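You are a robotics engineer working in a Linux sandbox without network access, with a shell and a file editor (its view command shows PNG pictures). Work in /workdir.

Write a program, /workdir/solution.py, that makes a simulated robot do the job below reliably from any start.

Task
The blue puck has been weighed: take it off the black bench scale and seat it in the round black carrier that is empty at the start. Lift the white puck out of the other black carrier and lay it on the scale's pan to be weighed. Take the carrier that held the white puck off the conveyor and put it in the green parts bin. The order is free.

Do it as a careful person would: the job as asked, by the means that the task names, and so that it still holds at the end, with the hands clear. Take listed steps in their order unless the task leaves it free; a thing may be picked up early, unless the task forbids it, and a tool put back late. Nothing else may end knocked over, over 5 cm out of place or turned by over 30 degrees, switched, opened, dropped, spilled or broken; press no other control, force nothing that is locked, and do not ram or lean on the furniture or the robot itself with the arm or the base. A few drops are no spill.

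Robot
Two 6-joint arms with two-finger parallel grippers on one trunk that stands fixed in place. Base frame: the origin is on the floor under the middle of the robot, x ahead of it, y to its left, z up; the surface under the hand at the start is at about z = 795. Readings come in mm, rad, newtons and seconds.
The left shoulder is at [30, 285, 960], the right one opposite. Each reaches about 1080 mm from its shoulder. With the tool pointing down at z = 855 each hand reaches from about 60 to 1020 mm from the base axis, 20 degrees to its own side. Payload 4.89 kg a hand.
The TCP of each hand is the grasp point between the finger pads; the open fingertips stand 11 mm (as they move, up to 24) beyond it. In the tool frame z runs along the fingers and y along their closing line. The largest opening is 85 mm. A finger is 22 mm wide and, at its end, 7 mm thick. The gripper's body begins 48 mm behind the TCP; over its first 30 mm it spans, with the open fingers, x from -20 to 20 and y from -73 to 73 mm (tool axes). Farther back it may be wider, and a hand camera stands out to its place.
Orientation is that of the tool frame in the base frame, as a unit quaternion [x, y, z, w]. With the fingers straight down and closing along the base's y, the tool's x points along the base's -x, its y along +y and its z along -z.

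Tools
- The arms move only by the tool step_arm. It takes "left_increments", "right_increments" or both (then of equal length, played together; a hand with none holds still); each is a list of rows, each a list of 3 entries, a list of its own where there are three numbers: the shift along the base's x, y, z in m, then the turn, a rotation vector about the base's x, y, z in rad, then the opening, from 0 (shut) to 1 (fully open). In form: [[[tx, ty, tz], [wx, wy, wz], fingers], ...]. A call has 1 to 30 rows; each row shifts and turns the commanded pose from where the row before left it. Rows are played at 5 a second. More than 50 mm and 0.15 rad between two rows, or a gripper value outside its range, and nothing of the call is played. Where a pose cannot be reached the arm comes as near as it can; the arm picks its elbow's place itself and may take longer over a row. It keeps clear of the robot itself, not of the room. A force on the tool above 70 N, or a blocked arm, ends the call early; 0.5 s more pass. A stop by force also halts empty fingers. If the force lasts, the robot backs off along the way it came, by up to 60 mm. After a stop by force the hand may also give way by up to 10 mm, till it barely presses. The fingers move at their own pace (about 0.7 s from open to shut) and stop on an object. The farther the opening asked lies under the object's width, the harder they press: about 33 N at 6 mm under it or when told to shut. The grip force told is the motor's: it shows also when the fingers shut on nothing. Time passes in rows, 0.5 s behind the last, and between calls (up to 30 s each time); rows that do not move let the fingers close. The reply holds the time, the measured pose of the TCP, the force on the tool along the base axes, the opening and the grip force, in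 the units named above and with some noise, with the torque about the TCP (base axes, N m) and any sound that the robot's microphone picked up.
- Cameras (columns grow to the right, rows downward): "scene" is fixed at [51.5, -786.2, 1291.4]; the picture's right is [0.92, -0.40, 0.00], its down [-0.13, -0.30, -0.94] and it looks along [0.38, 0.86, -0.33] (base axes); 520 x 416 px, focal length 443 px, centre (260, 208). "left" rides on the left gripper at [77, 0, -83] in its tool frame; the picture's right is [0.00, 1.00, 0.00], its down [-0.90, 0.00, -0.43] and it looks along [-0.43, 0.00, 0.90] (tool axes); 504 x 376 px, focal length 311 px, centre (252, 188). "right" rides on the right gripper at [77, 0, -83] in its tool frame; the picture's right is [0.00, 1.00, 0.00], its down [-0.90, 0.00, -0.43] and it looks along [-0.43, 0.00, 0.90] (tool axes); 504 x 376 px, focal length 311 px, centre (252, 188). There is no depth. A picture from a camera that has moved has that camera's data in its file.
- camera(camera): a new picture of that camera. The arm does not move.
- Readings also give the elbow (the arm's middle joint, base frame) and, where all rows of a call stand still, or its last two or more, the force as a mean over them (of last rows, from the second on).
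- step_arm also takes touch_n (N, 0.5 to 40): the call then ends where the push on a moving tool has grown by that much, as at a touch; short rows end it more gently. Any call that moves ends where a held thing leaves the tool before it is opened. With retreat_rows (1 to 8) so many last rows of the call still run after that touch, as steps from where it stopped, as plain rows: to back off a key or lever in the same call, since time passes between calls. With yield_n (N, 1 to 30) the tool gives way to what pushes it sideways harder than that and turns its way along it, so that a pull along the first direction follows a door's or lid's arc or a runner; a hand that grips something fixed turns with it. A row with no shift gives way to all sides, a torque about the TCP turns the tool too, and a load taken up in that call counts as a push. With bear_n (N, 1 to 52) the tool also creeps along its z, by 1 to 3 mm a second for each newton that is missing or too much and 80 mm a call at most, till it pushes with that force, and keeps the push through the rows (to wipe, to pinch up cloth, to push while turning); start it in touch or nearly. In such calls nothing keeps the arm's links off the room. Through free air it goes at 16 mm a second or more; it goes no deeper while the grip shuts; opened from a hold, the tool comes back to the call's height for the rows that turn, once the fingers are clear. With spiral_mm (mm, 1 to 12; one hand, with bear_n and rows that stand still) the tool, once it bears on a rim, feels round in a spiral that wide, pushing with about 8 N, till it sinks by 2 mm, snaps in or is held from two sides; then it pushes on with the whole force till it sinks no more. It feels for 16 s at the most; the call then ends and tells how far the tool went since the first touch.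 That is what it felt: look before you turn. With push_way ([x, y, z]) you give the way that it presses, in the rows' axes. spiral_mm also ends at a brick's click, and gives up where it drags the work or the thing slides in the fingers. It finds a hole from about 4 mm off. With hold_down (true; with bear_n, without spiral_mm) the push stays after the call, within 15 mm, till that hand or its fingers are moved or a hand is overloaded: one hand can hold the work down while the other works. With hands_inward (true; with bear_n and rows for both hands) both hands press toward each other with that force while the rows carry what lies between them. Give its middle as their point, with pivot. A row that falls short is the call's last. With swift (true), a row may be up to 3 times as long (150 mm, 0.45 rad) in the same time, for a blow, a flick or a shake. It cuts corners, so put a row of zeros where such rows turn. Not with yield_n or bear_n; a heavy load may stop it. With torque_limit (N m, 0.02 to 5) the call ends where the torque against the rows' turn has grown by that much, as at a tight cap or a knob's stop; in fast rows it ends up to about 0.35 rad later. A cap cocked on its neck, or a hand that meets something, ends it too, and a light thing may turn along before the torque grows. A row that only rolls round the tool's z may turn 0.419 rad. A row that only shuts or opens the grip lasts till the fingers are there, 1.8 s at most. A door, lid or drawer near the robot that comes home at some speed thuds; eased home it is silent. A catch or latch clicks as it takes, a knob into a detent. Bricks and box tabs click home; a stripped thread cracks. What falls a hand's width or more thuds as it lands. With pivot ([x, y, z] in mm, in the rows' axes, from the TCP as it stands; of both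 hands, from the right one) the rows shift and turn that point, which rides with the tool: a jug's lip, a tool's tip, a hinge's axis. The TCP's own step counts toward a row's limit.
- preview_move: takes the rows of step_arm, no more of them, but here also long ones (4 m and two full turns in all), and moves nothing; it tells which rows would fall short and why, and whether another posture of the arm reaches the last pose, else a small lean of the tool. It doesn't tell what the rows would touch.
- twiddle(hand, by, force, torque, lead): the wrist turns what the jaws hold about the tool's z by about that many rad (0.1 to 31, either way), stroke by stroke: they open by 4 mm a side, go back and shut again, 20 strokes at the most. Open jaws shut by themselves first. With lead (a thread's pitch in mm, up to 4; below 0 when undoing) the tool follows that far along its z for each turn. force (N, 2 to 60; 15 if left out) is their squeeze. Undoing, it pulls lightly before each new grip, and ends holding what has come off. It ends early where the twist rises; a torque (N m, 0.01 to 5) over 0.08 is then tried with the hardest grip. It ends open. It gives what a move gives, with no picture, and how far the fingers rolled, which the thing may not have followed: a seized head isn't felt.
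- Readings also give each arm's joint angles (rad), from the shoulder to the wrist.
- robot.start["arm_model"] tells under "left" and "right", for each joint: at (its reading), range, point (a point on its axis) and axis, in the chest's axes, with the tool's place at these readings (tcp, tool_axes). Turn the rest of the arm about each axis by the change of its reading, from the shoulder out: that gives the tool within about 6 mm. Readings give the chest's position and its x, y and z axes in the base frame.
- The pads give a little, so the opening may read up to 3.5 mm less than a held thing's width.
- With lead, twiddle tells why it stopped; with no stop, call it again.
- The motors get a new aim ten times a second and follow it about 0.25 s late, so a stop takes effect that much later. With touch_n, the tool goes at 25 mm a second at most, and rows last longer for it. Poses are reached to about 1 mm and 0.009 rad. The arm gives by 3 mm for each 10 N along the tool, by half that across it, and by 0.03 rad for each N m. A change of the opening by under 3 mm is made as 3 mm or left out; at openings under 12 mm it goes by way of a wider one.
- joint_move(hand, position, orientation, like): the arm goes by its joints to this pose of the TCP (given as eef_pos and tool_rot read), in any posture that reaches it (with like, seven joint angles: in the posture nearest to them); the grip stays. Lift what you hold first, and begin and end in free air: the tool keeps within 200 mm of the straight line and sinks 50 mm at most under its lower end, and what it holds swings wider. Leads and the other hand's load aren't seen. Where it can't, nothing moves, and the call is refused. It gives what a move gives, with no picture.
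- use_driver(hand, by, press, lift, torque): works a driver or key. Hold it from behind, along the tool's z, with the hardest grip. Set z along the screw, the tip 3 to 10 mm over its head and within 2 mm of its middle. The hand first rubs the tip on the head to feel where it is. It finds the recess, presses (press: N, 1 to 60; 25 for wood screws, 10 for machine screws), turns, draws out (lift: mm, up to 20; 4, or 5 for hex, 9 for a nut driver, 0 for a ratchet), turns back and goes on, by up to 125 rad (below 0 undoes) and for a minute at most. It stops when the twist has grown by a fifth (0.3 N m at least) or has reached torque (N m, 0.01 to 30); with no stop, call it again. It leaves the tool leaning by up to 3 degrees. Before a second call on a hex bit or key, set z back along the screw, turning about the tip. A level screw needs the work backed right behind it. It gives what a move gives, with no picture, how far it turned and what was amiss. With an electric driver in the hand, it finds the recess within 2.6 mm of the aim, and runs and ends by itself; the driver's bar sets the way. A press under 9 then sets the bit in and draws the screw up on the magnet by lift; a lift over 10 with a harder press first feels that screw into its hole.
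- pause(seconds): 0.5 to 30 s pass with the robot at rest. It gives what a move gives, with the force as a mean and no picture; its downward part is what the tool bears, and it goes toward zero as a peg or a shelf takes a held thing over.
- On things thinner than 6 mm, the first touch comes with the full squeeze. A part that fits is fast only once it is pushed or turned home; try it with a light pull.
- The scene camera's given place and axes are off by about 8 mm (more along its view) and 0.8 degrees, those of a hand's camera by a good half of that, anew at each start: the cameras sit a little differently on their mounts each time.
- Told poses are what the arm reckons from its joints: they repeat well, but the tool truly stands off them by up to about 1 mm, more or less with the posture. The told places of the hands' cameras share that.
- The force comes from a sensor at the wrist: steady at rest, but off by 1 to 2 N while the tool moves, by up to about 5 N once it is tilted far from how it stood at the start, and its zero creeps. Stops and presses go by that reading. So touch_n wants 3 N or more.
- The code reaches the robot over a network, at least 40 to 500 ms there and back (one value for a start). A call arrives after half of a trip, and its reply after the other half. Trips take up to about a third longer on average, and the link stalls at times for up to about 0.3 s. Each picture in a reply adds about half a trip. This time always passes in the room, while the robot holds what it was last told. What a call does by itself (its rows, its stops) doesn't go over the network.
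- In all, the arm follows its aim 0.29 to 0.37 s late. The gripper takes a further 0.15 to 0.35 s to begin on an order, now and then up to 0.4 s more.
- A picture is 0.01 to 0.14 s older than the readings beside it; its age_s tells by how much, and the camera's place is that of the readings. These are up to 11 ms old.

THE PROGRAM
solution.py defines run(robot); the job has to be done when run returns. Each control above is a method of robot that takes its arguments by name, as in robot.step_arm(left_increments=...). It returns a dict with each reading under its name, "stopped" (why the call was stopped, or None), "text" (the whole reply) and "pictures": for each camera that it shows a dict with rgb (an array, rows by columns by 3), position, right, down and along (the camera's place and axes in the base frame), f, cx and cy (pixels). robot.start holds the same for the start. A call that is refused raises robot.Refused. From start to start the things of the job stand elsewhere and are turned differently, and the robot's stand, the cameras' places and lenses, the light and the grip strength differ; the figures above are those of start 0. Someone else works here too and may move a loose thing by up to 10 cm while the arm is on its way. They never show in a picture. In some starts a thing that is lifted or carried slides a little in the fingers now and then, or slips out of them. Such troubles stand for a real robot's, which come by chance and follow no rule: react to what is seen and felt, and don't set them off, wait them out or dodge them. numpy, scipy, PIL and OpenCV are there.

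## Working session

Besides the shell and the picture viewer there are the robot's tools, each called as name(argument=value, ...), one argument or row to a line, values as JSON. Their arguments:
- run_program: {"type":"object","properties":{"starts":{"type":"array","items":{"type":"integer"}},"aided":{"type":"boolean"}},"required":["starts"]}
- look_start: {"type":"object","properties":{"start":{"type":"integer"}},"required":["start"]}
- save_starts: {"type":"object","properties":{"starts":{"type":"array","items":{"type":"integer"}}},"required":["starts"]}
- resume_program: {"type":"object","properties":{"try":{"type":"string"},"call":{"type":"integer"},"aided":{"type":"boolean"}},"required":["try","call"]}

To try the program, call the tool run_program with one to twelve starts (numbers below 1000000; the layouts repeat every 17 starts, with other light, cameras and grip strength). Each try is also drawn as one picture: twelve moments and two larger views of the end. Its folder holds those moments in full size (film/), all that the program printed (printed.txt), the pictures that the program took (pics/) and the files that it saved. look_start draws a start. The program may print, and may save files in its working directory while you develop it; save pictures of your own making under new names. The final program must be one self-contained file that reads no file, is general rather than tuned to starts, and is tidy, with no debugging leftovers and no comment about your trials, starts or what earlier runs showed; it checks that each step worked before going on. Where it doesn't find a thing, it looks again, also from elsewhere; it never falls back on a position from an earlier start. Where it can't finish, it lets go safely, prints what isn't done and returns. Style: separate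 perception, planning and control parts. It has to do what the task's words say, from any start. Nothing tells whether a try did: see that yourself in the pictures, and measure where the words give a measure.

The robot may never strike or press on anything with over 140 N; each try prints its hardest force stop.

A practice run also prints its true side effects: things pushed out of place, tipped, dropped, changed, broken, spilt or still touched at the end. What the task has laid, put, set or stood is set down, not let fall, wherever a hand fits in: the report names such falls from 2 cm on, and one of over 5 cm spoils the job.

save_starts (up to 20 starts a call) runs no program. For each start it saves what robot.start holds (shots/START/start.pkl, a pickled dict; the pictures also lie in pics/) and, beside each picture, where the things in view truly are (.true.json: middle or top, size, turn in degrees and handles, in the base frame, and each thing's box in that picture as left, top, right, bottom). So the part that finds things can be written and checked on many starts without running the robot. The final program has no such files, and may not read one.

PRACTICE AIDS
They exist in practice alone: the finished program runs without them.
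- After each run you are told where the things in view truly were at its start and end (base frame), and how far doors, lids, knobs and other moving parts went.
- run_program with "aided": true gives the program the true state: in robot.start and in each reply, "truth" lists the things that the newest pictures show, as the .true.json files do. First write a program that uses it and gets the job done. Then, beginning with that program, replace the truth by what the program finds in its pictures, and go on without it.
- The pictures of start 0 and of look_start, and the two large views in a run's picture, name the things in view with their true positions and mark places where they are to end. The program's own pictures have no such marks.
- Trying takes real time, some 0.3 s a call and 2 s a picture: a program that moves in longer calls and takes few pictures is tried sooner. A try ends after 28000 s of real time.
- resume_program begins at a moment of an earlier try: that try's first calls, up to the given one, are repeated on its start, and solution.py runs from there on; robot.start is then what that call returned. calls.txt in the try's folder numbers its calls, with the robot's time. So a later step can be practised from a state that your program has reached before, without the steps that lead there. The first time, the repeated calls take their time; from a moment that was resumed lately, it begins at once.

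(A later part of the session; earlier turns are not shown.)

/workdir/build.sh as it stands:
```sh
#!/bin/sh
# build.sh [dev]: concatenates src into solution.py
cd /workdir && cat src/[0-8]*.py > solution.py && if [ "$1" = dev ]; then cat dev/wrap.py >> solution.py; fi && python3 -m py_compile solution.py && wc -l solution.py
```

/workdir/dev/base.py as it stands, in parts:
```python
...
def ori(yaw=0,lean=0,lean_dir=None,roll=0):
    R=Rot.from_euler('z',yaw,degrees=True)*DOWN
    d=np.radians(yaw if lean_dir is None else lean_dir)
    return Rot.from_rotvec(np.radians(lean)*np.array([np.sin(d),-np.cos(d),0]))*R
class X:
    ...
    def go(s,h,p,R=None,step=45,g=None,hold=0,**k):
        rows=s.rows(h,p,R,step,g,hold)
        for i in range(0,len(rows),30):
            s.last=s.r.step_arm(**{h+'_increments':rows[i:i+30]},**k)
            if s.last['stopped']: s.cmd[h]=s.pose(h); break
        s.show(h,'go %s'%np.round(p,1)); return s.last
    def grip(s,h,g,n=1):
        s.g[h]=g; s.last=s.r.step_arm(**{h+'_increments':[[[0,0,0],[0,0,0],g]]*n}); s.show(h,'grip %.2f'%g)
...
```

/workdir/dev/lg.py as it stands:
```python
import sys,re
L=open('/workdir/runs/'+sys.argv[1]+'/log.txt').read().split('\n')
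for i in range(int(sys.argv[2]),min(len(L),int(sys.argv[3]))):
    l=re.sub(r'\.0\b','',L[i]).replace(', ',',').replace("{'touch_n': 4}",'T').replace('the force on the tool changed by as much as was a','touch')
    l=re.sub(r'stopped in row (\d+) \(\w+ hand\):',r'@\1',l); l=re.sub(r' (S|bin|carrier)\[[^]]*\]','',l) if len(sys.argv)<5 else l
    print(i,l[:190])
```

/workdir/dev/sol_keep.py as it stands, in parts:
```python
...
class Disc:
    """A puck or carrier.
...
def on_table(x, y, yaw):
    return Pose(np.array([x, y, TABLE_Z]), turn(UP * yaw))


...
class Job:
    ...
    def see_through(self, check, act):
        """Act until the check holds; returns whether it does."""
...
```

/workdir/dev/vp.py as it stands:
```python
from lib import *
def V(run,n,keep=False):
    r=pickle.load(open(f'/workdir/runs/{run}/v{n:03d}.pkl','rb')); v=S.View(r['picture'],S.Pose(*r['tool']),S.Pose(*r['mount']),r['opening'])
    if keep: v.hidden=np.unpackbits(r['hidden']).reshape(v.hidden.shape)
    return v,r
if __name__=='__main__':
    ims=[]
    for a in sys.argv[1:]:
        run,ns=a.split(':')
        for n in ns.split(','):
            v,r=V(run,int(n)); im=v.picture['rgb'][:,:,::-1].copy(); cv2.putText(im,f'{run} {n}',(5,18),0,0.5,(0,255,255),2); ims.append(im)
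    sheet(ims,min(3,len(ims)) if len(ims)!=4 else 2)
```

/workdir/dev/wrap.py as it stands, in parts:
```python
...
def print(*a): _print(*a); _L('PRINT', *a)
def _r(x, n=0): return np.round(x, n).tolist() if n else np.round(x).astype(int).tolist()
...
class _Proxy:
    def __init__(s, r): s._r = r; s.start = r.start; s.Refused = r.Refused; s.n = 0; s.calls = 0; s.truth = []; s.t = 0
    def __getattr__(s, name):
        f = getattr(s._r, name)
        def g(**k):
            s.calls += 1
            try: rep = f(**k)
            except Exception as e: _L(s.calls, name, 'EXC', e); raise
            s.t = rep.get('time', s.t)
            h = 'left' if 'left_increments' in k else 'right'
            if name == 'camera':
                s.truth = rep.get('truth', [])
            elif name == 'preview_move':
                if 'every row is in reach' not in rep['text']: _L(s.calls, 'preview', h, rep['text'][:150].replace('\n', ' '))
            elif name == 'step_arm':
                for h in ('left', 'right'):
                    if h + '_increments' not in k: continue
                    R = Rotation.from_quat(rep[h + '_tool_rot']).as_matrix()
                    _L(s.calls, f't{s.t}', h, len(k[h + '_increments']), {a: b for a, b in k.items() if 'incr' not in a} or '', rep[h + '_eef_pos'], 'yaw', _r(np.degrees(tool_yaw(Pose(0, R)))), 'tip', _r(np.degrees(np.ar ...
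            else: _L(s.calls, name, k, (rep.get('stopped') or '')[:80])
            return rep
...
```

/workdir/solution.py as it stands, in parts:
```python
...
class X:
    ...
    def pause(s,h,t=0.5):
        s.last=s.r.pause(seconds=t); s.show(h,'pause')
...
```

resume_program(
  try="008_start3",
  call=50,
)

```text
start 3: the program ran to its end; ended at 61 s after 1 calls; force stops 0; side effects: none; picture: runs/010_start3/film.png
truly, at the start (base frame, mm): puck middle [538.0, -85.0, 822.0], turned -90.0 degrees; carrier top [483.0, -320.0, 803.0], turned -7.0 degrees; puck middle [846.0, 164.0, 963.0], turned -90.0 degrees; bench scale pan top [538.0, -85.0, 813.0], turned -90.0 degrees; puck carrier middle [846.0, 164.0, 952.0], turned -90.0 degrees; good bin top [488.0, 154.0, 799.0], turned -163.0 degrees; parts bin middle [488.0, 154.0, 857.0], turned -163.0 degrees; bench scale tare button middle [434.0, -140.0, 814.0], slid to -0.0 (shut 0.0, open 2.0); start button middle [739.0, -305.0, 874.0], slid to -0.0 (shut 0.0, open 4.0); bench scale middle [520.0, -85.0, 804.0], turned -90.0 degrees; puck carrier middle [483.0, -320.0, 801.0], turned -7.0 degrees; stop button middle [739.0, -367.0, 874.0], slid to -0.0 (shut 0.0, open 4.0)
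truly, at the end (base frame, mm): puck middle [483.0, -320.0, 812.0], turned -90.0 degrees; carrier top [483.0, -320.0, 803.0], turned -7.0 degrees; puck middle [846.0, 164.0, 963.0], turned -90.0 degrees; bench scale pan top [538.0, -85.0, 813.0], turned -90.0 degrees; puck carrier middle [846.0, 164.0, 952.0], turned -90.0 degrees; parts bin middle [488.0, 154.0, 857.0], turned -163.0 degrees; stop button middle [739.0, -367.0, 874.0], slid to -0.0 (shut 0.0, open 4.0); reset button middle [739.0, -429.0, 874.0], slid to -0.0 (shut 0.0, open 4.0); start button middle [739.0, -305.0, 874.0], slid to -0.0 (shut 0.0, open 4.0); jog button middle [739.0, -491.0, 874.0], slid to -0.0 (shut 0.0, open 4.0); puck carrier middle [483.0, -320.0, 801.0], turned -7.0 degrees
truly, parts that move: bench scale tare button slides from 0 (shut) to 2 (open) mm: -0 at the start, -0 to -0 on the way, -0 at the end; start button slides from 0 (shut) to 4 (open) mm: -0 at the start, -0 to -0 on the way, -0 at the end; stop button slides from 0 (shut) to 4 (open) mm: -0 at the start, -0 to -0 on the way, -0 at the end; reset button slides from 0 (shut) to 4 (open) mm: -0 at the start, -0 to -0 on the way, -0 at the end; jog button slides from 0 (shut) to 4 (open) mm: -0 at the start, -0 to -0 on the way, -0 at the end; read button slides from 0 (shut) to 4 (open) mm: -0 at the start, -0 to -0 on the way, -0 at the end; direction switch turns from -30 (shut) to 30 (open) degrees: -30 at the start, -30 to -30 on the way, -30 at the end; camera hold switch turns from -30 (shut) to 30 (open) degrees: -30 at the start, -30 to -30 on the way, -30 at the end
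```

```bash
cd /workdir; for r in 004_start0 004_start1 005_start6 005_start9; do echo == $r; grep -n "left the tool" runs/$r/log.txt | cut -c1-220; tail -1 runs/$r/calls.txt; done
```

```text
== 004_start0
69 84.9 s camera
== 004_start1
69 78.8 s camera
== 005_start6
77:go [ 487.  167. 1010.] left t 66.6 [576.7, 166.5, 1009.2] [0.708, -0.706, 0.004, -0.004] F [0.5, 0.4, 0.1] T [-0.05, 0.1, 0.02] open 0.0 22.0 stop stopped in row 7 (left hand): the held thing left the tool; the comman
68 79.0 s camera
== 005_start9
48:go [ 598. -135. 1013.] left t 37.8 [597.7, -135.2, 1013.5] [-0.001, 0.995, 0.0, 0.105] F [1.6, -0.1, 0.5] T [0.05, 0.25, 0.07] open 55.1 2.1 stop stopped in row 8 (left hand): the held thing left the tool; the command
68 77.4 s cameragrep: runs/004_start0/log.txt: No such file or directory
grep: runs/004_start1/log.txt: No such file or directory
```

resume_program(
  try="004_start0",
  call=69,
)

```text
start 0: the program ran to its end; ended at 86 s after 1 calls; force stops 0; side effects: none; picture: runs/011_start0/film.png
truly, at the start (base frame, mm): puck middle [488.0, -135.0, 822.0], turned -90.0 degrees; carrier top [266.0, -159.0, 803.0], turned 57.0 degrees; puck middle [796.0, 114.0, 963.0], turned -90.0 degrees; bench scale pan top [488.0, -135.0, 813.0], turned -90.0 degrees; puck carrier middle [796.0, 114.0, 952.0], turned -90.0 degrees; good bin top [332.0, 181.0, 799.0], turned -175.0 degrees; start button middle [689.0, -355.0, 874.0], slid to -0.0 (shut 0.0, open 4.0); stop button middle [689.0, -417.0, 874.0], slid to -0.0 (shut 0.0, open 4.0); reset button middle [689.0, -479.0, 874.0], slid to -0.0 (shut 0.0, open 4.0); direction switch middle [790.0, -370.0, 881.0], turned to -30.0 degrees (shut -30.0, open 30.0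); jog button middle [689.0, -541.0, 874.0], slid to -0.0 (shut 0.0, open 4.0); camera hold switch middle [790.0, -465.0, 881.0], turned to -30.0 degrees (shut -30.0, open 30.0); parts bin middle [332.0, 181.0, 857.0], turned -175.0 degrees; read button middle [689.0, -603.0, 874.0], slid to -0.0 (shut 0.0, open 4.0); speed dial middle [790.0, -560.0, 881.0], turned to 0.0 degrees (shut -60.0, open 60.0); bench scale middle [470.0, -135.0, 804.0], turned -90.0 degrees
truly, at the end (base frame, mm): puck middle [266.0, -159.0, 812.0], turned -90.0 degrees; carrier top [266.0, -159.0, 803.0], turned 57.0 degrees; puck middle [610.0, -90.0, 814.0], turned -108.0 degrees; bench scale pan top [488.0, -135.0, 813.0], turned -90.0 degrees; puck carrier middle [821.0, 192.0, 952.0], turned -91.0 degrees; good bin top [332.0, 181.0, 799.0], turned -175.0 degrees; parts bin middle [332.0, 181.0, 857.0], turned -175.0 degrees; bench scale tare button middle [384.0, -190.0, 814.0], slid to -0.0 (shut 0.0, open 2.0); stop button middle [689.0, -417.0, 874.0], slid to -0.0 (shut 0.0, open 4.0); reset button middle [689.0, -479.0, 874.0], slid to -0.0 (shut 0.0, open 4.0); start button middle [689.0, -355.0, 874.0], slid to -0.0 (shut 0.0, open 4.0); jog button middle [689.0, -541.0, 874.0], slid to -0.0 (shut 0.0, open 4.0); read button middle [689.0, -603.0, 874.0], slid to -0.0 (shut 0.0, open 4.0); puck carrier middle [266.0, -159.0, 801.0], turned 57.0 degrees; bench scale middle [470.0, -135.0, 804.0], turned -90.0 degrees
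truly, parts that move: start button slides from 0 (shut) to 4 (open) mm: -0 at the start, -0 to -0 on the way, -0 at the end; stop button slides from 0 (shut) to 4 (open) mm: -0 at the start, -0 to -0 on the way, -0 at the end; reset button slides from 0 (shut) to 4 (open) mm: -0 at the start, -0 to -0 on the way, -0 at the end; direction switch turns from -30 (shut) to 30 (open) degrees: -30 at the start, -30 to -30 on the way, -30 at the end; jog button slides from 0 (shut) to 4 (open) mm: -0 at the start, -0 to -0 on the way, -0 at the end; camera hold switch turns from -30 (shut) to 30 (open) degrees: -30 at the start, -30 to -30 on the way, -30 at the end; read button slides from 0 (shut) to 4 (open) mm: -0 at the start, -0 to -0 on the way, -0 at the end; speed dial turns from -60 (shut) to 60 (open) degrees: 0 at the start, 0 to 0 on the way, 0 at the end
```

resume_program(
  try="005_start6",
  call=68,
)

```text
start 6: the program ran to its end; ended at 79 s after 1 calls; force stops 1, the hardest at 70 N; side effects: none; picture: runs/012_start6/film.png
truly, at the start (base frame, mm): puck middle [588.0, -85.0, 822.0], turned -90.0 degrees; carrier top [606.0, -272.0, 803.0], turned -81.0 degrees; puck middle [896.0, 164.0, 963.0], turned -90.0 degrees; bench scale pan top [588.0, -85.0, 813.0], turned -90.0 degrees; puck carrier middle [896.0, 164.0, 952.0], turned -90.0 degrees; good bin top [487.0, 167.0, 799.0], turned 57.0 degrees; bench scale tare button middle [484.0, -140.0, 814.0], slid to -0.0 (shut 0.0, open 2.0); parts bin middle [487.0, 167.0, 857.0], turned 57.0 degrees; bench scale middle [570.0, -85.0, 804.0], turned -90.0 degrees
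truly, at the end (base frame, mm): puck middle [607.0, -273.0, 812.0], turned -85.0 degrees; carrier top [606.0, -272.0, 803.0], turned -80.0 degrees; puck middle [588.0, -86.0, 822.0], turned -93.0 degrees; bench scale pan top [588.0, -85.0, 813.0], turned -90.0 degrees; puck carrier middle [350.0, 51.0, 801.0], turned 79.0 degrees; good bin top [480.0, 170.0, 799.0], turned 56.0 degrees; parts bin middle [480.0, 170.0, 857.0], turned 56.0 degrees; puck carrier middle [606.0, -272.0, 801.0], turned -80.0 degrees; bench scale tare button middle [484.0, -140.0, 814.0], slid to -0.0 (shut 0.0, open 2.0)
truly, parts that move: bench scale tare button slides from 0 (shut) to 2 (open) mm: -0 at the start, -0 to -0 on the way, -0 at the end
```

resume_program(
  try="004_start1",
  call=69,
)

```text
start 1: the program ran to its end; ended at 80 s after 1 calls; force stops 0; side effects: none; picture: runs/013_start1/film.png
truly, at the start (base frame, mm): puck middle [538.0, -35.0, 822.0], turned -90.0 degrees; carrier top [451.0, -211.0, 803.0], turned -15.0 degrees; puck middle [846.0, 214.0, 963.0], turned -90.0 degrees; bench scale pan top [538.0, -35.0, 813.0], turned -90.0 degrees; puck carrier middle [846.0, 214.0, 952.0], turned -90.0 degrees; good bin top [486.0, 321.0, 799.0], turned -37.0 degrees; parts bin middle [486.0, 321.0, 857.0], turned -37.0 degrees; bench scale tare button middle [434.0, -90.0, 814.0], slid to -0.0 (shut 0.0, open 2.0); puck carrier middle [451.0, -211.0, 801.0], turned -15.0 degrees
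truly, at the end (base frame, mm): puck middle [451.0, -211.0, 812.0], turned -90.0 degrees; carrier top [451.0, -211.0, 803.0], turned -15.0 degrees; puck middle [538.0, -35.0, 822.0], turned -94.0 degrees; bench scale pan top [538.0, -35.0, 813.0], turned -90.0 degrees; puck carrier middle [478.0, 328.0, 805.0], turned -91.0 degrees; good bin top [488.0, 319.0, 799.0], turned -37.0 degrees; parts bin middle [488.0, 319.0, 857.0], turned -37.0 degrees; puck carrier middle [451.0, -211.0, 801.0], turned -15.0 degrees; jog button middle [739.0, -441.0, 874.0], slid to -0.0 (shut 0.0, open 4.0); reset button middle [739.0, -379.0, 874.0], slid to -0.0 (shut 0.0, open 4.0); read button middle [739.0, -503.0, 874.0], slid to -0.0 (shut 0.0, open 4.0)
truly, parts that move: bench scale tare button slides from 0 (shut) to 2 (open) mm: -0 at the start, -0 to -0 on the way, -0 at the end; start button slides from 0 (shut) to 4 (open) mm: -0 at the start, -0 to -0 on the way, -0 at the end; stop button slides from 0 (shut) to 4 (open) mm: -0 at the start, -0 to -0 on the way, -0 at the end; reset button slides from 0 (shut) to 4 (open) mm: -0 at the start, -0 to -0 on the way, -0 at the end; jog button slides from 0 (shut) to 4 (open) mm: -0 at the start, -0 to -0 on the way, -0 at the end; direction switch turns from -30 (shut) to 30 (open) degrees: -30 at the start, -30 to -30 on the way, -30 at the end; camera hold switch turns from -30 (shut) to 30 (open) degrees: -30 at the start, -30 to -30 on the way, -30 at the end; read button slides from 0 (shut) to 4 (open) mm: -0 at the start, -0 to -0 on the way, -0 at the end
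```

```bash
cd /workdir; sed -i 's/np.arccos(-R\[2, 2\])/np.arccos(min(1, -R[2, 2]))/' dev/wrap.py; ./build.sh dev; cat >> solution.py <<'EOF'

def run(robot):
    job = Job(_Proxy(robot)); room = job.room
    try:
        room.conveyor = on_table(796, 114, 0)
        room.things[SCALE] = on_table(470, -135, 0)
        room.things[WHITE] = Disc(WHITE_PUCK, np.array([610., -90, 814]), UP)
        room.things[BIN] = on_table(332, 181, np.radians(-85))
        print(job.see_through(job.white_is_on_pan, job.lay_white))
    except Exception: print(_tb.format_exc()[-900:])
EOF
```

```text
1286 solution.py
```

resume_program(
  try="004_start0",
  call=69,
  aided=true,
)

```text
start 0: the program crashed; ended at 85 s after 0 calls; force stops 0; side effects: none; picture: runs/014_start0/film.png
truly, at the start (base frame, mm): puck middle [488.0, -135.0, 822.0], turned -90.0 degrees; carrier top [266.0, -159.0, 803.0], turned 57.0 degrees; puck middle [796.0, 114.0, 963.0], turned -90.0 degrees; bench scale pan top [488.0, -135.0, 813.0], turned -90.0 degrees; puck carrier middle [796.0, 114.0, 952.0], turned -90.0 degrees; good bin top [332.0, 181.0, 799.0], turned -175.0 degrees; start button middle [689.0, -355.0, 874.0], slid to -0.0 (shut 0.0, open 4.0); stop button middle [689.0, -417.0, 874.0], slid to -0.0 (shut 0.0, open 4.0); reset button middle [689.0, -479.0, 874.0], slid to -0.0 (shut 0.0, open 4.0); direction switch middle [790.0, -370.0, 881.0], turned to -30.0 degrees (shut -30.0, open 30.0); jog button middle [689.0, -541.0, 874.0], slid to -0.0 (shut 0.0, open 4.0); camera hold switch middle [790.0, -465.0, 881.0], turned to -30.0 degrees (shut -30.0, open 30.0); parts bin middle [332.0, 181.0, 857.0], turned -175.0 degrees; read button middle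 [689.0, -603.0, 874.0], slid to -0.0 (shut 0.0, open 4.0); speed dial middle [790.0, -560.0, 881.0], turned to 0.0 degrees (shut -60.0, open 60.0); bench scale middle [470.0, -135.0, 804.0], turned -90.0 degrees
truly, at the end (base frame, mm): puck middle [266.0, -159.0, 812.0], turned -90.0 degrees; carrier top [266.0, -159.0, 803.0], turned 57.0 degrees; puck middle [610.0, -90.0, 814.0], turned -108.0 degrees; bench scale pan top [488.0, -135.0, 813.0], turned -90.0 degrees; puck carrier middle [821.0, 192.0, 952.0], turned -91.0 degrees; good bin top [332.0, 181.0, 799.0], turned -175.0 degrees; parts bin middle [332.0, 181.0, 857.0], turned -175.0 degrees; bench scale tare button middle [384.0, -190.0, 814.0], slid to -0.0 (shut 0.0, open 2.0); stop button middle [689.0, -417.0, 874.0], slid to -0.0 (shut 0.0, open 4.0); reset button middle [689.0, -479.0, 874.0], slid to -0.0 (shut 0.0, open 4.0); start button middle [689.0, -355.0, 874.0], slid to -0.0 (shut 0.0, open 4.0); jog button middle [689.0, -541.0, 874.0], slid to -0.0 (shut 0.0, open 4.0); read button middle [689.0, -603.0, 874.0], slid to -0.0 (shut 0.0, open 4.0); puck carrier middle [266.0, -159.0, 801.0], turned 57.0 degrees; bench scale middle [470.0, -135.0, 804.0], turned -90.0 degrees
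truly, parts that move: start button slides from 0 (shut) to 4 (open) mm: -0 at the start, -0 to -0 on the way, -0 at the end; stop button slides from 0 (shut) to 4 (open) mm: -0 at the start, -0 to -0 on the way, -0 at the end; reset button slides from 0 (shut) to 4 (open) mm: -0 at the start, -0 to -0 on the way, -0 at the end; direction switch turns from -30 (shut) to 30 (open) degrees: -30 at the start, -30 to -30 on the way, -30 at the end; jog button slides from 0 (shut) to 4 (open) mm: -0 at the start, -0 to -0 on the way, -0 at the end; camera hold switch turns from -30 (shut) to 30 (open) degrees: -30 at the start, -30 to -30 on the way, -30 at the end; read button slides from 0 (shut) to 4 (open) mm: -0 at the start, -0 to -0 on the way, -0 at the end; speed dial turns from -60 (shut) to 60 (open) degrees: 0 at the start, 0 to 0 on the way, 0 at the end
Traceback (most recent call last):
  File "solution.py", line 1289, in run
    job = Job(_Proxy(robot)); room = job.room
  File "solution.py", line 957, in __init__
    self.left, self.right = Arm(robot, "left"), Arm(robot, "right")
                                                ~~~^^^^^^^^^^^^^^^^
  File "solution.py", line 855, in __init__
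    picture = robot.start["pictures"][name]
              ~~~~~~~~~~~~~~~~~~~~~~~^^^^^^
KeyError: 'right'
```

```bash
cd /workdir; python3 - <<'EOF'
s=open('dev/wrap.py').read()
s=s.replace("""s.truth = []; s.t = 0
""","""s.truth = []; s.t = 0
    def resumed(s):
        s.start = dict(s._r.pause(seconds=0.5)); s.start['pictures'] = {h: s._r.camera(camera=h)['pictures'][h] for h in ('left', 'right')}; return s
""")
open('dev/wrap.py','w').write(s)
EOF
cat > dev/res.sh <<'EOF'
#!/bin/sh
# res.sh Wx Wy < body : dev build whose run resumes with a known conveyor anchor; body uses job, room
cd /workdir; ./build.sh dev >/dev/null
printf '\n\ndef run(robot):\n  try:\n    job = Job(_Proxy(robot).resumed()); room = job.room; room.conveyor = on_table(%s, %s, 0)\n' $1 $2 >> solution.py
sed 's/^/    /' >> solution.py
printf '  except Exception: print(_tb.format_exc()[-900:])\n' >> solution.py
python3 -m py_compile solution.py
EOF
chmod +x dev/res.sh; dev/res.sh 796 114 <<'EOF'
room.things[SCALE] = on_table(470, -135, 0)
room.things[WHITE] = Disc(WHITE_PUCK, np.array([610., -90, 814]), UP)
room.things[BIN] = on_table(332, 181, np.radians(-85))
print(job.see_through(job.white_is_on_pan, job.lay_white))
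EOF
```

```text
(no output)
```

resume_program(
  try="004_start0",
  call=69,
  aided=true,
)

```text
start 0: the program ran to its end; ended at 340 s after 163 calls; force stops 0; side effects: none; picture: runs/015_start0/film.png
truly, at the start (base frame, mm): puck middle [488.0, -135.0, 822.0], turned -90.0 degrees; carrier top [266.0, -159.0, 803.0], turned 57.0 degrees; puck middle [796.0, 114.0, 963.0], turned -90.0 degrees; bench scale pan top [488.0, -135.0, 813.0], turned -90.0 degrees; puck carrier middle [796.0, 114.0, 952.0], turned -90.0 degrees; good bin top [332.0, 181.0, 799.0], turned -175.0 degrees; start button middle [689.0, -355.0, 874.0], slid to -0.0 (shut 0.0, open 4.0); stop button middle [689.0, -417.0, 874.0], slid to -0.0 (shut 0.0, open 4.0); reset button middle [689.0, -479.0, 874.0], slid to -0.0 (shut 0.0, open 4.0); direction switch middle [790.0, -370.0, 881.0], turned to -30.0 degrees (shut -30.0, open 30.0); jog button middle [689.0, -541.0, 874.0], slid to -0.0 (shut 0.0, open 4.0); camera hold switch middle [790.0, -465.0, 881.0], turned to -30.0 degrees (shut -30.0, open 30.0); parts bin middle [332.0, 181.0, 857.0], turned -175.0 degrees; read button middle [689.0, -603.0, 874.0], slid to -0.0 (shut 0.0, open 4.0); speed dial middle [790.0, -560.0, 881.0], turned to 0.0 degrees (shut -60.0, open 60.0); bench scale middle [470.0, -135.0, 804.0], turned -90.0 degrees
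truly, at the end (base frame, mm): puck middle [266.0, -159.0, 812.0], turned -90.0 degrees; carrier top [266.0, -159.0, 803.0], turned 57.0 degrees; puck middle [490.0, -135.0, 822.0], turned -107.0 degrees; bench scale pan top [488.0, -135.0, 813.0], turned -90.0 degrees; puck carrier middle [821.0, 192.0, 952.0], turned -91.0 degrees; bench scale middle [470.0, -135.0, 804.0], turned -90.0 degrees; bench scale tare button middle [384.0, -190.0, 814.0], slid to -0.0 (shut 0.0, open 2.0); puck carrier middle [266.0, -159.0, 801.0], turned 57.0 degrees; start button middle [689.0, -355.0, 874.0], slid to -0.0 (shut 0.0, open 4.0); parts bin middle [332.0, 181.0, 857.0], turned -175.0 degrees; stop button middle [689.0, -417.0, 874.0], slid to -0.0 (shut 0.0, open 4.0)
truly, parts that move: start button slides from 0 (shut) to 4 (open) mm: -0 at the start, -0 to -0 on the way, -0 at the end; stop button slides from 0 (shut) to 4 (open) mm: -0 at the start, -0 to -0 on the way, -0 at the end; reset button slides from 0 (shut) to 4 (open) mm: -0 at the start, -0 to -0 on the way, -0 at the end; direction switch turns from -30 (shut) to 30 (open) degrees: -30 at the start, -30 to -30 on the way, -30 at the end; jog button slides from 0 (shut) to 4 (open) mm: -0 at the start, -0 to -0 on the way, -0 at the end; camera hold switch turns from -30 (shut) to 30 (open) degrees: -30 at the start, -30 to -30 on the way, -30 at the end; read button slides from 0 (shut) to 4 (open) mm: -0 at the start, -0 to -0 on the way, -0 at the end; speed dial turns from -60 (shut) to 60 (open) degrees: 0 at the start, 0 to 0 on the way, 0 at the end
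Setback: the white puck does not stay where it was seen.
Setback: the white puck slipped out of the fingers.
Setback: the white puck slipped out of the fingers.
True
```

```bash
cd /workdir; python3 dev/lg.py 015_start0 0 75 | cut -c1-170; python3 dev/lg.py 008_start1 36 72 | cut -c1-170;  cat dev/base.py > solution.py; cat >> solution.py <<'EOF'
def run(robot):
    x=X(robot); h='left'
    def pick(p,z):
        x.go(h,[*p,z+36],ori(0),g=1); x.go(h,[*p,z],step=8); x.grip(h,0); x.go(h,[*p,870],step=15)
    def put(p,z):
        x.go(h,[*p,870],step=20); x.go(h,[*p,z-10],step=5,touch_n=4); x.grip(h,1); x.go(h,[*p,900],step=25,hold=5)
    pick([566.3,-60],832.5); put([330,-60],814.5)
    pick([330,-60],814.5); put([540,-86],832.5)
    x.go(h,[540.5,-86,1000],step=25)
EOF
```

```text
0 2 t90.1 left 14  [469.6,168.9,1212.1] yaw -90 tip 29 F [0.2,-0.3,-0.6] o 85.1 
1 4 t93.1 right 10  [611.8,-90,1020.6] yaw 0 tip 0 F [-0.2,0.2,-0.3] o 84.8 
2 5 PIC 0 right [611.8,-89.7,1020.2]  | puck[266,-159,812] puck[610,-90,814]16 K[821,192,952] K[266,-159,801]
3    spot white puck [612.1,-89.6,812.7] tilt 17 sup 1.00 0.0s
4 7 t95.3 right 4  [453.1,-133.2,1092.8] yaw 0 tip 0 F [-0.3,0.7,0] o 84.8 
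5 8 PIC 1 right [452.9,-133.1,1092.9]  | puck[266,-159,812] puck[610,-90,814]16 K[821,192,952] K[266,-159,801]
6    spot scale [472.7,-135.1,795] yaw -0 0.3s
7 10 t99.8 right 14  [469.9,-435.8,1211.4] yaw 90 tip 29 F [-1.3,-0.5,-0.2] o 84.8 
8 12 t104.4 left 17  [622.3,-90.6,863.1] yaw -1 tip 13 F [-0.1,-0.3,0.3] o 85.1 
9 13 PIC 2 left [622.7,-90.1,862.7]  | puck[266,-159,812] puck[610,-90,814]16 K[821,192,952] K[266,-159,801]
10    spot white puck None 0.3s
11 15 t109.6 left 17  [470.7,164.5,1207.8] yaw -90 tip 29 F [0.1,-0.4,-0.3] o 85.1 
12 17 t113.4 right 14  [621.4,-86.7,1014.9] yaw 0 tip 1 F [0,0.7,0] o 84.8 
13 18 PIC 3 right [621.4,-86.5,1014.7]  | puck[266,-159,812] puck[610,-90,814]16 K[821,192,952] K[266,-159,801]
14    spot white puck [611.9,-89.6,812.9] tilt 17 sup 0.99 0.0s
15 20 t117.5 right 14  [469.8,-435.7,1211.2] yaw 90 tip 29 F [-1,-0.8,0] o 84.8 
16 22 t122 left 17  [622.5,-90.5,862.7] yaw 0 tip 13 F [-0.2,0,0.3] o 85.1 
17 23 PIC 4 left [622.8,-90,862.3]  | puck[266,-159,812] puck[610,-90,814]16 K[821,192,952] K[266,-159,801]
18    spot white puck None 0.3s
19 25 t127.3 left 17  [470.5,164.5,1207.8] yaw -90 tip 29 F [0,-0.3,-0.4] o 85.1 
20 27 t131.2 right 14  [621.4,-87.1,1014.8] yaw 0 tip 0 F [0,0,0.5] o 84.8 
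21 28 PIC 5 right [621.7,-86.7,1014.7]  | puck[266,-159,812] puck[610,-90,814]16 K[821,192,952] K[266,-159,801]
22    spot white puck [612,-89.7,812.8] tilt 17 sup 1.00 0.1s
23 30 t135.3 right 14  [470,-435.5,1211.2] yaw 90 tip 29 F [-1.2,-0.4,-0.3] o 84.8 
24 32 t139.9 left 17  [623.7,-90.2,863.1] yaw 0 tip 13 F [0.1,-0.3,-0.2] o 85.1 
25 33 PIC 6 left [623.7,-89.8,862.9]  | puck[266,-159,812] puck[610,-90,814]16 K[821,192,952] K[266,-159,801]
26    spot white puck None 0.3s
27 35 t144.8 left 17  [470.5,163.3,1206.3] yaw -90 tip 29 F [-0.3,-0.6,-0.9] o 85.1 
28 37 t148.7 right 14  [620.8,-86.6,1014.5] yaw 0 tip 0 F [0.1,-0.1,0.1] o 84.8 
29 38 PIC 7 right [620.7,-86.8,1014.9]  | puck[266,-159,812] puck[610,-90,814]16 K[821,192,952] K[266,-159,801]
30    spot white puck [611.8,-90,813] tilt 17 sup 1.00 0.0s
31 40 t152.8 right 14  [469.6,-435.2,1211.1] yaw 90 tip 29 F [-1.1,-0.7,0.1] o 84.8 
32 42 t157.3 left 17  [622.3,-91.5,862.5] yaw 0 tip 13 F [-0.5,-0.4,0.3] o 85.1 
33 43 PIC 8 left [622.8,-91.4,862.3]  | puck[266,-159,812] puck[610,-90,814]16 K[821,192,952] K[266,-159,801]
34    spot white puck None 0.2s
35 45 t162 left 17  [470.9,162.8,1207.1] yaw -90 tip 29 F [-0.4,-0.6,-0.6] o 85.1 
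36 47 t165.8 right 14  [621.1,-88.6,1014.6] yaw 0 tip 0 F [0,-0.1,0] o 84.8 
37 48 PIC 9 right [621.4,-88,1014.4]  | puck[266,-159,812] puck[610,-90,814]16 K[821,192,952] K[266,-159,801]
38    spot white puck [611.9,-89.4,813] tilt 17 sup 0.99 0.1s
39 50 t170 right 14  [470.1,-435.5,1211.1] yaw 90 tip 29 F [-0.6,-0.5,0.6] o 84.8 
40 52 t174.5 left 17  [622.4,-88.5,862.6] yaw 0 tip 13 F [0.3,-0.4,0.3] o 85.1 
41 53 PIC 10 left [622.5,-88.6,862.2]  | puck[266,-159,812] puck[610,-90,814]16 K[821,192,952] K[266,-159,801]
42    spot white puck None 0.2s
43 55 t179.3 left 17  [471,163,1207.7] yaw -90 tip 29 F [-0.2,-0.5,-0.5] o 85.1 
44 57 t183.2 right 14  [620.9,-86.4,1015.2] yaw 0 tip 0 F [-0.7,-0.5,0.1] o 84.8 
45 58 PIC 11 right [621.1,-86.8,1015.3]  | puck[266,-159,812] puck[610,-90,814]16 K[821,192,952] K[266,-159,801]
46    spot white puck [611.8,-89.7,813.1] tilt 17 sup 0.97 0.0s
47 PRINT Setback: the white puck does not stay where it was seen.
48 60 t184.5 right 1  [620.7,-88.1,1014.9] yaw 0 tip 0 F [-0.5,0.1,0.2] o 84.8 
49 61 PIC 12 right [620.7,-87.7,1014.8]  | puck[266,-159,812] puck[610,-90,814]16 K[821,192,952] K[266,-159,801]
50    spot white puck [611.9,-89.6,812.9] tilt 17 sup 1.00 0.1s
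51 63 t186.7 right 5  [456.7,-132.9,1093.5] yaw 0 tip 0 F [0.2,0.4,0.3] o 84.8 
52 64 PIC 13 right [456.9,-132.6,1093.5]  | puck[266,-159,812] puck[610,-90,814]16 K[821,192,952] K[266,-159,801]
53    spot scale [472.9,-134.9,795] yaw -0.1 0.5s
54 66 t191.3 right 14  [469,-434.9,1211.2] yaw 90 tip 29 F [-1,-0.3,0.6] o 84.8 
55 68 t195.9 left 17  [622.2,-90.6,863.1] yaw 0 tip 13 F [0.3,-0.2,0.3] o 85.1 
56 69 PIC 14 left [622.5,-90.4,862.2]  | puck[266,-159,812] puck[610,-90,814]16 K[821,192,952] K[266,-159,801]
57    spot white puck None 0.3s
58 71 t200.8 left 17  [470.7,164.2,1207.5] yaw -90 tip 28 F [0.3,-0.7,-0.2] o 85.1 
59 73 t204.7 right 14  [620.2,-87.6,1014.7] yaw 0 tip 0 F [-0.4,0.1,-0.1] o 84.8 
60 74 PIC 15 right [620.7,-87.3,1014.5]  | puck[266,-159,812] puck[610,-90,814]16 K[821,192,952] K[266,-159,801]
61    spot white puck [612.1,-89.8,812.9] tilt 17 sup 1.00 0.0s
62 76 t208.8 right 14  [468.6,-435.1,1211] yaw 90 tip 29 F [-1.3,0,0.3] o 84.8 
63 78 t213.3 left 17  [623.9,-89.7,862.7] yaw 0 tip 13 F [-0.2,-0.6,0.2] o 85.1 
64 79 PIC 16 left [624.4,-89.6,862.4]  | puck[266,-159,812] puck[610,-90,814]16 K[821,192,952] K[266,-159,801]
65    spot white puck None 0.3s
66 81 t218.3 left 17  [470.9,162.9,1207.9] yaw -90 tip 29 F [0,-0.6,-0.2] o 85.1 
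67 83 t222.1 right 14  [621.6,-87.3,1014.4] yaw 0 tip 0 F [-0.5,0.1,0] o 84.8 
68 84 PIC 17 right [621.6,-87.6,1014.3]  | puck[266,-159,812] puck[610,-90,814]16 K[821,192,952] K[266,-159,801]
69    spot white puck [611.9,-89.9,812.9] tilt 17 sup 1.00 0.1s
70 86 t226.2 right 14  [470.6,-435,1210.7] yaw 90 tip 29 F [-1.1,-0.5,0.1] o 84.8 
71 88 t230.8 left 17  [623.7,-90.4,863.1] yaw 0 tip 13 F [0.2,-0.7,0.3] o 85.1 
72 89 PIC 18 left [624,-90.2,862.9]  | puck[266,-159,812] puck[610,-90,814]16 K[821,192,952] K[266,-159,801]
73    spot white puck None 0.2s
74 91 t235.8 left 17  [470.7,163.7,1206.3] yaw -90 tip 29 F [0.1,-0.8,0] o 85.1 
36 37 t38.6 right 3  [459.5,-31.1,869.2] yaw 0 tip 0 F [0.4,0,-1.4] o 76 
37 39 t40.5 right 8  [454.9,-151.6,861.6] yaw 0 tip 0 F [0.8,-0.6,0.4] o 60.5 @6 the held thing left the tool; the commanded pose 
38 PRINT Setback: the blue puck slipped out of the fingers.
39 40 t42.6 right 1  [454.8,-151.7,861.5] yaw 0 tip 0 F [0.9,-0.2,0] o 84.8 
40 41 pause {'seconds': 1} 
41 43 t45.8 right 3  [471.6,-154.6,968.7] yaw 0 tip 0 F [0.5,0.6,-0.5] o 84.8 
42 44 PIC 9 right [471.2,-154.9,968.7]  | puck[457,-98,824]2 puck[846,214,963] K[846,214,952] K[451,-211,801]
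43    spot blue puck [457,-98.6,823.1] tilt 0 sup 1.00 0.1s
44 46 t47.4 right 2  [473.6,-101.9,985.9] yaw 0 tip 0 F [0.2,0.1,0.3] o 84.8 
45 47 PIC 10 right [473.1,-101.7,986.1]  | puck[457,-98,824]2 puck[846,214,963] K[846,214,952] K[451,-211,801]
46    spot blue puck [456.5,-98.4,824] tilt 0 sup 1.00 0.0s
47 49 t49.4 right 3  [456.6,-98.5,870.9] yaw 0 tip 0 F [0,-0.1,0.1] o 84.8 
48 50 PIC 11 right [456.1,-98.6,871.7]  | puck[457,-98,824]2 puck[846,214,963] K[846,214,952] K[451,-211,801]
49    spot blue puck [456.8,-98.2,823.3] tilt 0 sup 1.00 0.0s
50 51 t50.5 right 1  [457.5,-98,870.9] yaw 0 tip 0 F [0.1,-0.1,0.3] o 84.8 
51 52 t53.9 right 13 T [456.4,-98.8,834.1] yaw 0 tip 0 F [0,0.2,0.7] o 84.8 
52 53 t55.9 right 1  [456.4,-98.8,834.5] yaw 0 tip 0 F [-0.1,0.1,1.1] o 76 
53 54 t57.2 right 3  [456.6,-98.6,870.2] yaw 0 tip 0 F [0.8,0.1,-2] o 76 
54 56 t59.4 right 5  [450.7,-212.9,856.7] yaw 0 tip 0 F [1,0.6,0.7] o 63.7 @5 the held thing left the tool; the commanded pose 
55 PRINT Setback: the blue puck slipped out of the fingers.
56 57 t61.3 right 1  [450.8,-212.9,856.6] yaw 0 tip 0 F [0.7,0.7,0.6] o 85.1 
57 58 pause {'seconds': 1} 
58 60 t64.5 right 3  [467.5,-215.4,967.7] yaw 0 tip 0 F [0.2,0.2,0.2] o 85.1 
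59 61 PIC 12 right [467,-215.7,967.8]  | puck[451,-214,816]5 puck[846,214,963] K[846,214,952] K[451,-212,801]
60    spot blue puck [450.7,-214.6,815.6] tilt 0 sup 0.94 0.0s
61 63 t66.5 right 3  [450.7,-214.6,862.8] yaw 0 tip 0 F [0.5,0.7,0.1] o 85.1 
62 64 PIC 13 right [450.6,-214.4,862.8]  | puck[451,-214,816]5 puck[846,214,963] K[846,214,952] K[451,-212,801]
63    spot blue puck [451.4,-214.1,815] tilt 4 sup 0.99 0.1s
64 65 t67.7 right 1  [452.2,-211.6,863.2] yaw 0 tip 0 F [0.2,0.1,0.4] o 85.1 
65 66 t71 right 13 T [451.3,-214.6,826] yaw 0 tip 0 F [0.5,0.2,0.4] o 85.1 
66 67 t73 right 1  [451.2,-214.6,826.3] yaw 0 tip 0 F [0.6,0.3,0.5] o 76.5 
67 68 t74.3 right 3  [451.1,-214.6,862.1] yaw 0 tip 0 F [-0.1,0,-1.5] o 76.5 
68 70 t75.5 right 1  [451.5,-213.7,857] yaw 0 tip 4 F [0.2,-0.1,-0.7] o 76.5 
69 71 PIC 14 right [451.2,-213.9,857.2] held [-0.2,-0.2,11.4] tilt 4 sup 0.93 | puck[451,-213,846]1 puck[846,214,963] K[846,214,952] K[451,-213,801]
70    spot carrier on the table [451.3,-213,801.5] tilt 0 sup 0.90 0.0s
71 72 t77.5 right 5 T [451.1,-213.5,832.3] yaw 0 tip 4 F [-0.1,0.5,-0.8] o 76.5 
```

resume_program(
  try="008_start3",
  call=58,
)

```text
start 3: the program ran to its end; ended at 113 s after 17 calls; force stops 0; side effects: none; picture: runs/016_start3/film.png
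truly, at the start (base frame, mm): puck middle [538.0, -85.0, 822.0], turned -90.0 degrees; carrier top [483.0, -320.0, 803.0], turned -7.0 degrees; puck middle [846.0, 164.0, 963.0], turned -90.0 degrees; bench scale pan top [538.0, -85.0, 813.0], turned -90.0 degrees; puck carrier middle [846.0, 164.0, 952.0], turned -90.0 degrees; good bin top [488.0, 154.0, 799.0], turned -163.0 degrees; parts bin middle [488.0, 154.0, 857.0], turned -163.0 degrees; bench scale tare button middle [434.0, -140.0, 814.0], slid to -0.0 (shut 0.0, open 2.0); start button middle [739.0, -305.0, 874.0], slid to -0.0 (shut 0.0, open 4.0); bench scale middle [520.0, -85.0, 804.0], turned -90.0 degrees; puck carrier middle [483.0, -320.0, 801.0], turned -7.0 degrees; stop button middle [739.0, -367.0, 874.0], slid to -0.0 (shut 0.0, open 4.0)
truly, at the end (base frame, mm): puck middle [483.0, -320.0, 812.0], turned -90.0 degrees; carrier top [483.0, -320.0, 803.0], turned -7.0 degrees; puck middle [320.0, -72.0, 804.0], turned -85.0 degrees; bench scale pan top [538.0, -85.0, 813.0], turned -90.0 degrees; puck carrier middle [846.0, 164.0, 952.0], turned -90.0 degrees; bench scale middle [520.0, -85.0, 804.0], turned -90.0 degrees; bench scale tare button middle [434.0, -140.0, 814.0], slid to -0.0 (shut 0.0, open 2.0); parts bin middle [488.0, 154.0, 857.0], turned -163.0 degrees; puck carrier middle [483.0, -320.0, 801.0], turned -7.0 degrees; start button middle [739.0, -305.0, 874.0], slid to -0.0 (shut 0.0, open 4.0); stop button middle [739.0, -367.0, 874.0], slid to -0.0 (shut 0.0, open 4.0); direction switch middle [840.0, -320.0, 881.0], turned to -30.0 degrees (shut -30.0, open 30.0); reset button middle [739.0, -429.0, 874.0], slid to -0.0 (shut 0.0, open 4.0); jog button middle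 [739.0, -491.0, 874.0], slid to -0.0 (shut 0.0, open 4.0)
truly, parts that move: bench scale tare button slides from 0 (shut) to 2 (open) mm: -0 at the start, -0 to -0 on the way, -0 at the end; start button slides from 0 (shut) to 4 (open) mm: -0 at the start, -0 to -0 on the way, -0 at the end; stop button slides from 0 (shut) to 4 (open) mm: -0 at the start, -0 to -0 on the way, -0 at the end; direction switch turns from -30 (shut) to 30 (open) degrees: -30 at the start, -30 to -30 on the way, -30 at the end; reset button slides from 0 (shut) to 4 (open) mm: -0 at the start, -0 to -0 on the way, -0 at the end; jog button slides from 0 (shut) to 4 (open) mm: -0 at the start, -0 to -0 on the way, -0 at the end; camera hold switch turns from -30 (shut) to 30 (open) degrees: -30 at the start, -30 to -30 on the way, -30 at the end
```

```bash
cd /workdir; cut -c1-60,100-260 runs/016_start3/log.txt; python3 dev/lg.py 015_start0 75 200 | cut -c1-150 | grep -v "yaw -*90 tip 2" | tail -75; cd dev; python3 vp.py 015_start0:0,2
```

```text
go [566.3 -60.  868.5] left t 77.8 [566.7, -59.6, 868.6] [0.8] T [-0.03, -0.01, 0.02] open 84.8 0.0 stop 
go [566.3 -60.  832.5] left t 79.7 [566.8, -59.9, 832.0] [0.8] T [-0.08, -0.03, 0.03] open 84.8 0.1 stop 
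grip 0.00 left t 81.8 [566.8, -59.9, 832.2] [-0.003, 1.0, -0 -0.01, 0.02] open 75.7 35.5 stop 
go [566.3 -60.  870. ] left t 83.2 [566.6, -59.9, 870.1] [-01.1] T [-0.07, -0.07, 0.02] open 75.7 35.7 stop 
go [330 -60 870] left t 86.5 [330.0, -59.9, 869.5] [0.002, 1 [0.01, 0.0, 0.01] open 75.7 35.4 stop 
go [330.  -60.  804.5] left t 90.0 [330.9, -60.8, 814.5] [0.0.1] T [-0.01, -0.02, 0.03] open 75.7 35.9 stop stopped in row 14 (left hand): the force on the tool changed by as much as was asked; the 
grip 1.00 left t 91.4 [330.2, -60.1, 814.4] [0.001, 1.0, 0.0, -0.05, 0.01] open 84.8 0.1 stop 
go [330 -60 900] left t 94.1 [329.2, -59.0, 900.1] [0.001, 1 [-0.05, -0.08, 0.01] open 84.8 0.0 stop 
go [330.  -60.  850.5] left t 95.3 [329.3, -59.0, 850.3] [-0.1] T [0.01, -0.03, 0.03] open 84.8 0.1 stop 
go [330.  -60.  814.5] left t 97.2 [329.4, -59.1, 814.7] [-0 0.8] T [-0.03, -0.01, 0.03] open 84.8 0.1 stop 
grip 0.00 left t 99.3 [329.4, -59.2, 814.9] [-0.002, 1.0, -04, -0.02, 0.03] open 75.7 35.6 stop 
go [330 -60 870] left t 101.0 [329.5, -58.9, 870.2] [-0.002,] T [-0.01, -0.07, 0.0] open 64.7 0.1 stop stopped in row 4 (left hand): the held thing left the tool; the commanded pose is now the 
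go [540 -86 870] left t 104.0 [539.7, -86.5, 870.6] [-0.002, T [-0.07, -0.08, 0.02] open 0.0 28.7 stop 
go [540.  -86.  822.5] left t 106.6 [539.6, -86.2, 836.4] [-, 1.6] T [-0.06, 0.0, 0.02] open 0.0 29.2 stop stopped in row 9 (left hand): the force on the tool changed by as much as was asked; the c
grip 1.00 left t 108.7 [539.6, -86.3, 836.0] [-0.002, 1.0, -1, 0.05, 0.01] open 85.2 0.0 stop 
go [540 -86 900] left t 111.1 [539.5, -86.4, 900.2] [-0.002, T [-0.08, -0.05, 0.01] open 85.2 0.0 stop 
go [ 540.5  -86.  1000. ] left t 113.0 [540.1, -86.3, 999.8]0.3, 0.5] T [-0.04, -0.02, 0.02] open 85.2 0.1 stop 
75 93 t239.6 right 14  [620,-87.7,1015.1] yaw 0 tip 0 F [0.1,-0.3,-0.2] o 84.8 
76 94 PIC 19 right [620.4,-87.6,1014.6]  | puck[266,-159,812] puck[610,-90,814]16 K[821,192,952] K[266,-159,801]
77    spot white puck [612,-89.8,812.9] tilt 17 sup 1.00 0.1s
79 98 t248.2 left 17  [623.7,-88.8,862.5] yaw 0 tip 13 F [0.3,-0.3,0] o 85.1 
80 99 PIC 20 left [623.9,-88.6,862.3]  | puck[266,-159,812] puck[610,-90,814]16 K[821,192,952] K[266,-159,801]
81    spot white puck [610.8,-89.1,813.1] tilt 16 sup 0.88 0.1s
82 100 t249.4 left 1  [620.8,-89.9,863.3] yaw 0 tip 13 F [0.1,-0.1,0.2] o 85.1 
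83 101 t252.8 left 13 T [610.5,-89.6,827.9] yaw 0 tip 13 F [0.2,-0.1,0.3] o 85.1 
84 102 t254.9 left 1  [610.6,-89.5,828.1] yaw 0 tip 13 F [0.3,-0.2,0.6] o 75.6 
85 103 t256.3 left 3  [610.4,-89.3,863.7] yaw 0 tip 13 F [0.2,0.1,-1.6] o 75.6 
86 105 t258.8 left 8  [486.6,-135.5,873.8] yaw 0 tip 29 F [0.6,-0.9,0.3] o 33.1 @8 the held thing left the tool; the commanded pose i
87 PRINT Setback: the white puck slipped out of the fingers.
88 106 t261.2 left 1  [486.6,-135.5,873.8] yaw 0 tip 29 F [0.6,-0.9,0.3] o 85.1 
89 107 pause {'seconds': 1} 
91 111 t270.9 right 14  [496.9,-132.2,1006.1] yaw 0 tip 0 F [-0.5,0.3,-0.3] o 84.8 
92 112 PIC 21 right [496.9,-132.2,1005.9]  | puck[266,-159,812] puck[523,-124,822] K[821,192,952] K[266,-159,801]
93    spot white puck [525.3,-123.8,821.8] tilt 0 sup 1.00 0.6s
94 114 t273.2 right 3  [456.4,-132.7,1094.1] yaw 0 tip 0 F [-0.3,0,-0.2] o 84.8 
95 115 PIC 22 right [456.5,-132.6,1093.9]  | puck[266,-159,812] puck[523,-124,822] K[821,192,952] K[266,-159,801]
96    spot scale [472.7,-135,795] yaw -0.1 0.4s
99 120 t282.9 left 16  [525.7,-123.8,869.7] yaw 0 tip 0 F [-0.2,0,0.6] o 85.1 
100 121 PIC 23 left [525.7,-123.6,869.3]  | puck[266,-159,812] puck[523,-124,822] K[821,192,952] K[266,-159,801]
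101    spot white puck [523.6,-123.2,821.5] tilt 0 sup 1.00 0.0s
102 122 t284.1 left 1  [523.7,-123.5,869.1] yaw 0 tip 0 F [-0.4,0.2,0.1] o 85.1 
103 123 t287.5 left 13 T [523.8,-123.4,833.1] yaw 0 tip 0 F [-0.3,0.4,0.6] o 85.1 
104 124 t289.8 left 1  [523.8,-123.5,833.3] yaw 0 tip 0 F [-0.3,0.4,0.5] o 75.6 
105 125 t291.3 left 3  [523.8,-123.3,869] yaw 0 tip 0 F [-0.5,0.3,0.2] o 64.8 @3 the held thing left the tool; the commanded pose i
106 PRINT Setback: the white puck slipped out of the fingers.
107 126 t293.1 left 1  [523.8,-123.3,869.1] yaw 0 tip 0 F [-0.4,0.2,0.1] o 84.8 
108 127 pause {'seconds': 1} 
110 131 t302.8 right 14  [530.5,-121.1,1006.8] yaw 0 tip 0 F [0,-0.2,-0.2] o 84.8 
111 132 PIC 24 right [530.6,-121,1006.3]  | puck[266,-159,812] puck[523,-124,822] K[821,192,952] K[266,-159,801]
112    spot white puck [525.5,-124,821.5] tilt 0 sup 0.99 0.0s
113 134 t304.5 right 3  [455.4,-133,1093.6] yaw 0 tip 0 F [-0.3,-0.4,0.1] o 84.8 
114 135 PIC 25 right [455.7,-132.5,1093.5]  | puck[266,-159,812] puck[523,-124,822] K[821,192,952] K[266,-159,801]
115    spot scale [473.1,-134.8,795] yaw -0.1 0.4s
118 140 t314.4 left 17  [526.3,-124.9,869.3] yaw 0 tip 0 F [0.3,0.2,0.6] o 84.8 
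119 141 PIC 26 left [526.5,-124.6,869.1]  | puck[266,-159,812] puck[523,-124,822] K[821,192,952] K[266,-159,801]
120    spot white puck [523.8,-123.5,821.7] tilt 0 sup 1.00 0.0s
121 142 t315.6 left 1  [523.9,-123.4,869.5] yaw 0 tip 0 F [0.4,-0.2,0.4] o 84.8 
122 143 t319 left 13 T [523.8,-123.4,833.3] yaw 0 tip 1 F [-0.5,0.3,0.4] o 84.8 
123 144 t321.1 left 1  [523.8,-123.4,833.4] yaw 0 tip 0 F [-0.2,0.4,0.2] o 75.6 
124 145 t322.5 left 3  [523.1,-123.8,869] yaw 0 tip 0 F [0,0.1,-1.3] o 75.6 
125 147 t323.9 left 2  [491.9,-134.9,870] yaw 0 tip 0 F [0.4,0.5,-1.1] o 75.6 
126 148 PIC 27 right [472.4,-435.5,1210.6]  | puck[266,-159,812] puck[491,-136,859] K[821,192,952] K[266,-159,801]
127    spot scale [471.1,-129.8,795] yaw 0.1 1.0s
128 149 PIC 28 left [492,-134.7,870] held [0,-0.1,11.7] tilt 0 sup 1.00 | puck[266,-159,812] puck[491,-136,859] K[821,192,952] K[266,-159,801]
129 150 t327.9 left 10 T [490.8,-134.5,833.1] yaw 0 tip 0 F [0.3,-0.3,0.9] o 75.6 @10 touch
130 151 t329.1 left 1  [490.7,-134.5,833.1] yaw 0 tip 0 F [0,-0.1,0.3] o 84.8 
131 152 t330.5 left 3  [490.9,-134.5,868.9] yaw 0 tip 0 F [-0.1,0.3,-0.4] o 84.8 
133 156 t338.7 right 14  [495,-131.1,1025.4] yaw 0 tip 0 F [0.3,0.2,0.4] o 84.8 
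134 157 PIC 29 right [495,-130.7,1025.2]  | puck[266,-159,812] puck[490,-135,822] K[821,192,952] K[266,-159,801]
135    spot white puck [492.3,-134.6,821.6] tilt 0 sup 1.00 0.0s
136 159 t340.2 right 2  [454.9,-127.9,1092.7] yaw 0 tip 0 F [-0.2,0.1,0.3] o 84.8 
137 160 PIC 30 right [454.9,-127.7,1093.1]  | puck[266,-159,812] puck[490,-135,822] K[821,192,952] K[266,-159,801]
138    spot scale [472.8,-134.9,795] yaw -0.1 0.4s
139 PRINT True
140 
```

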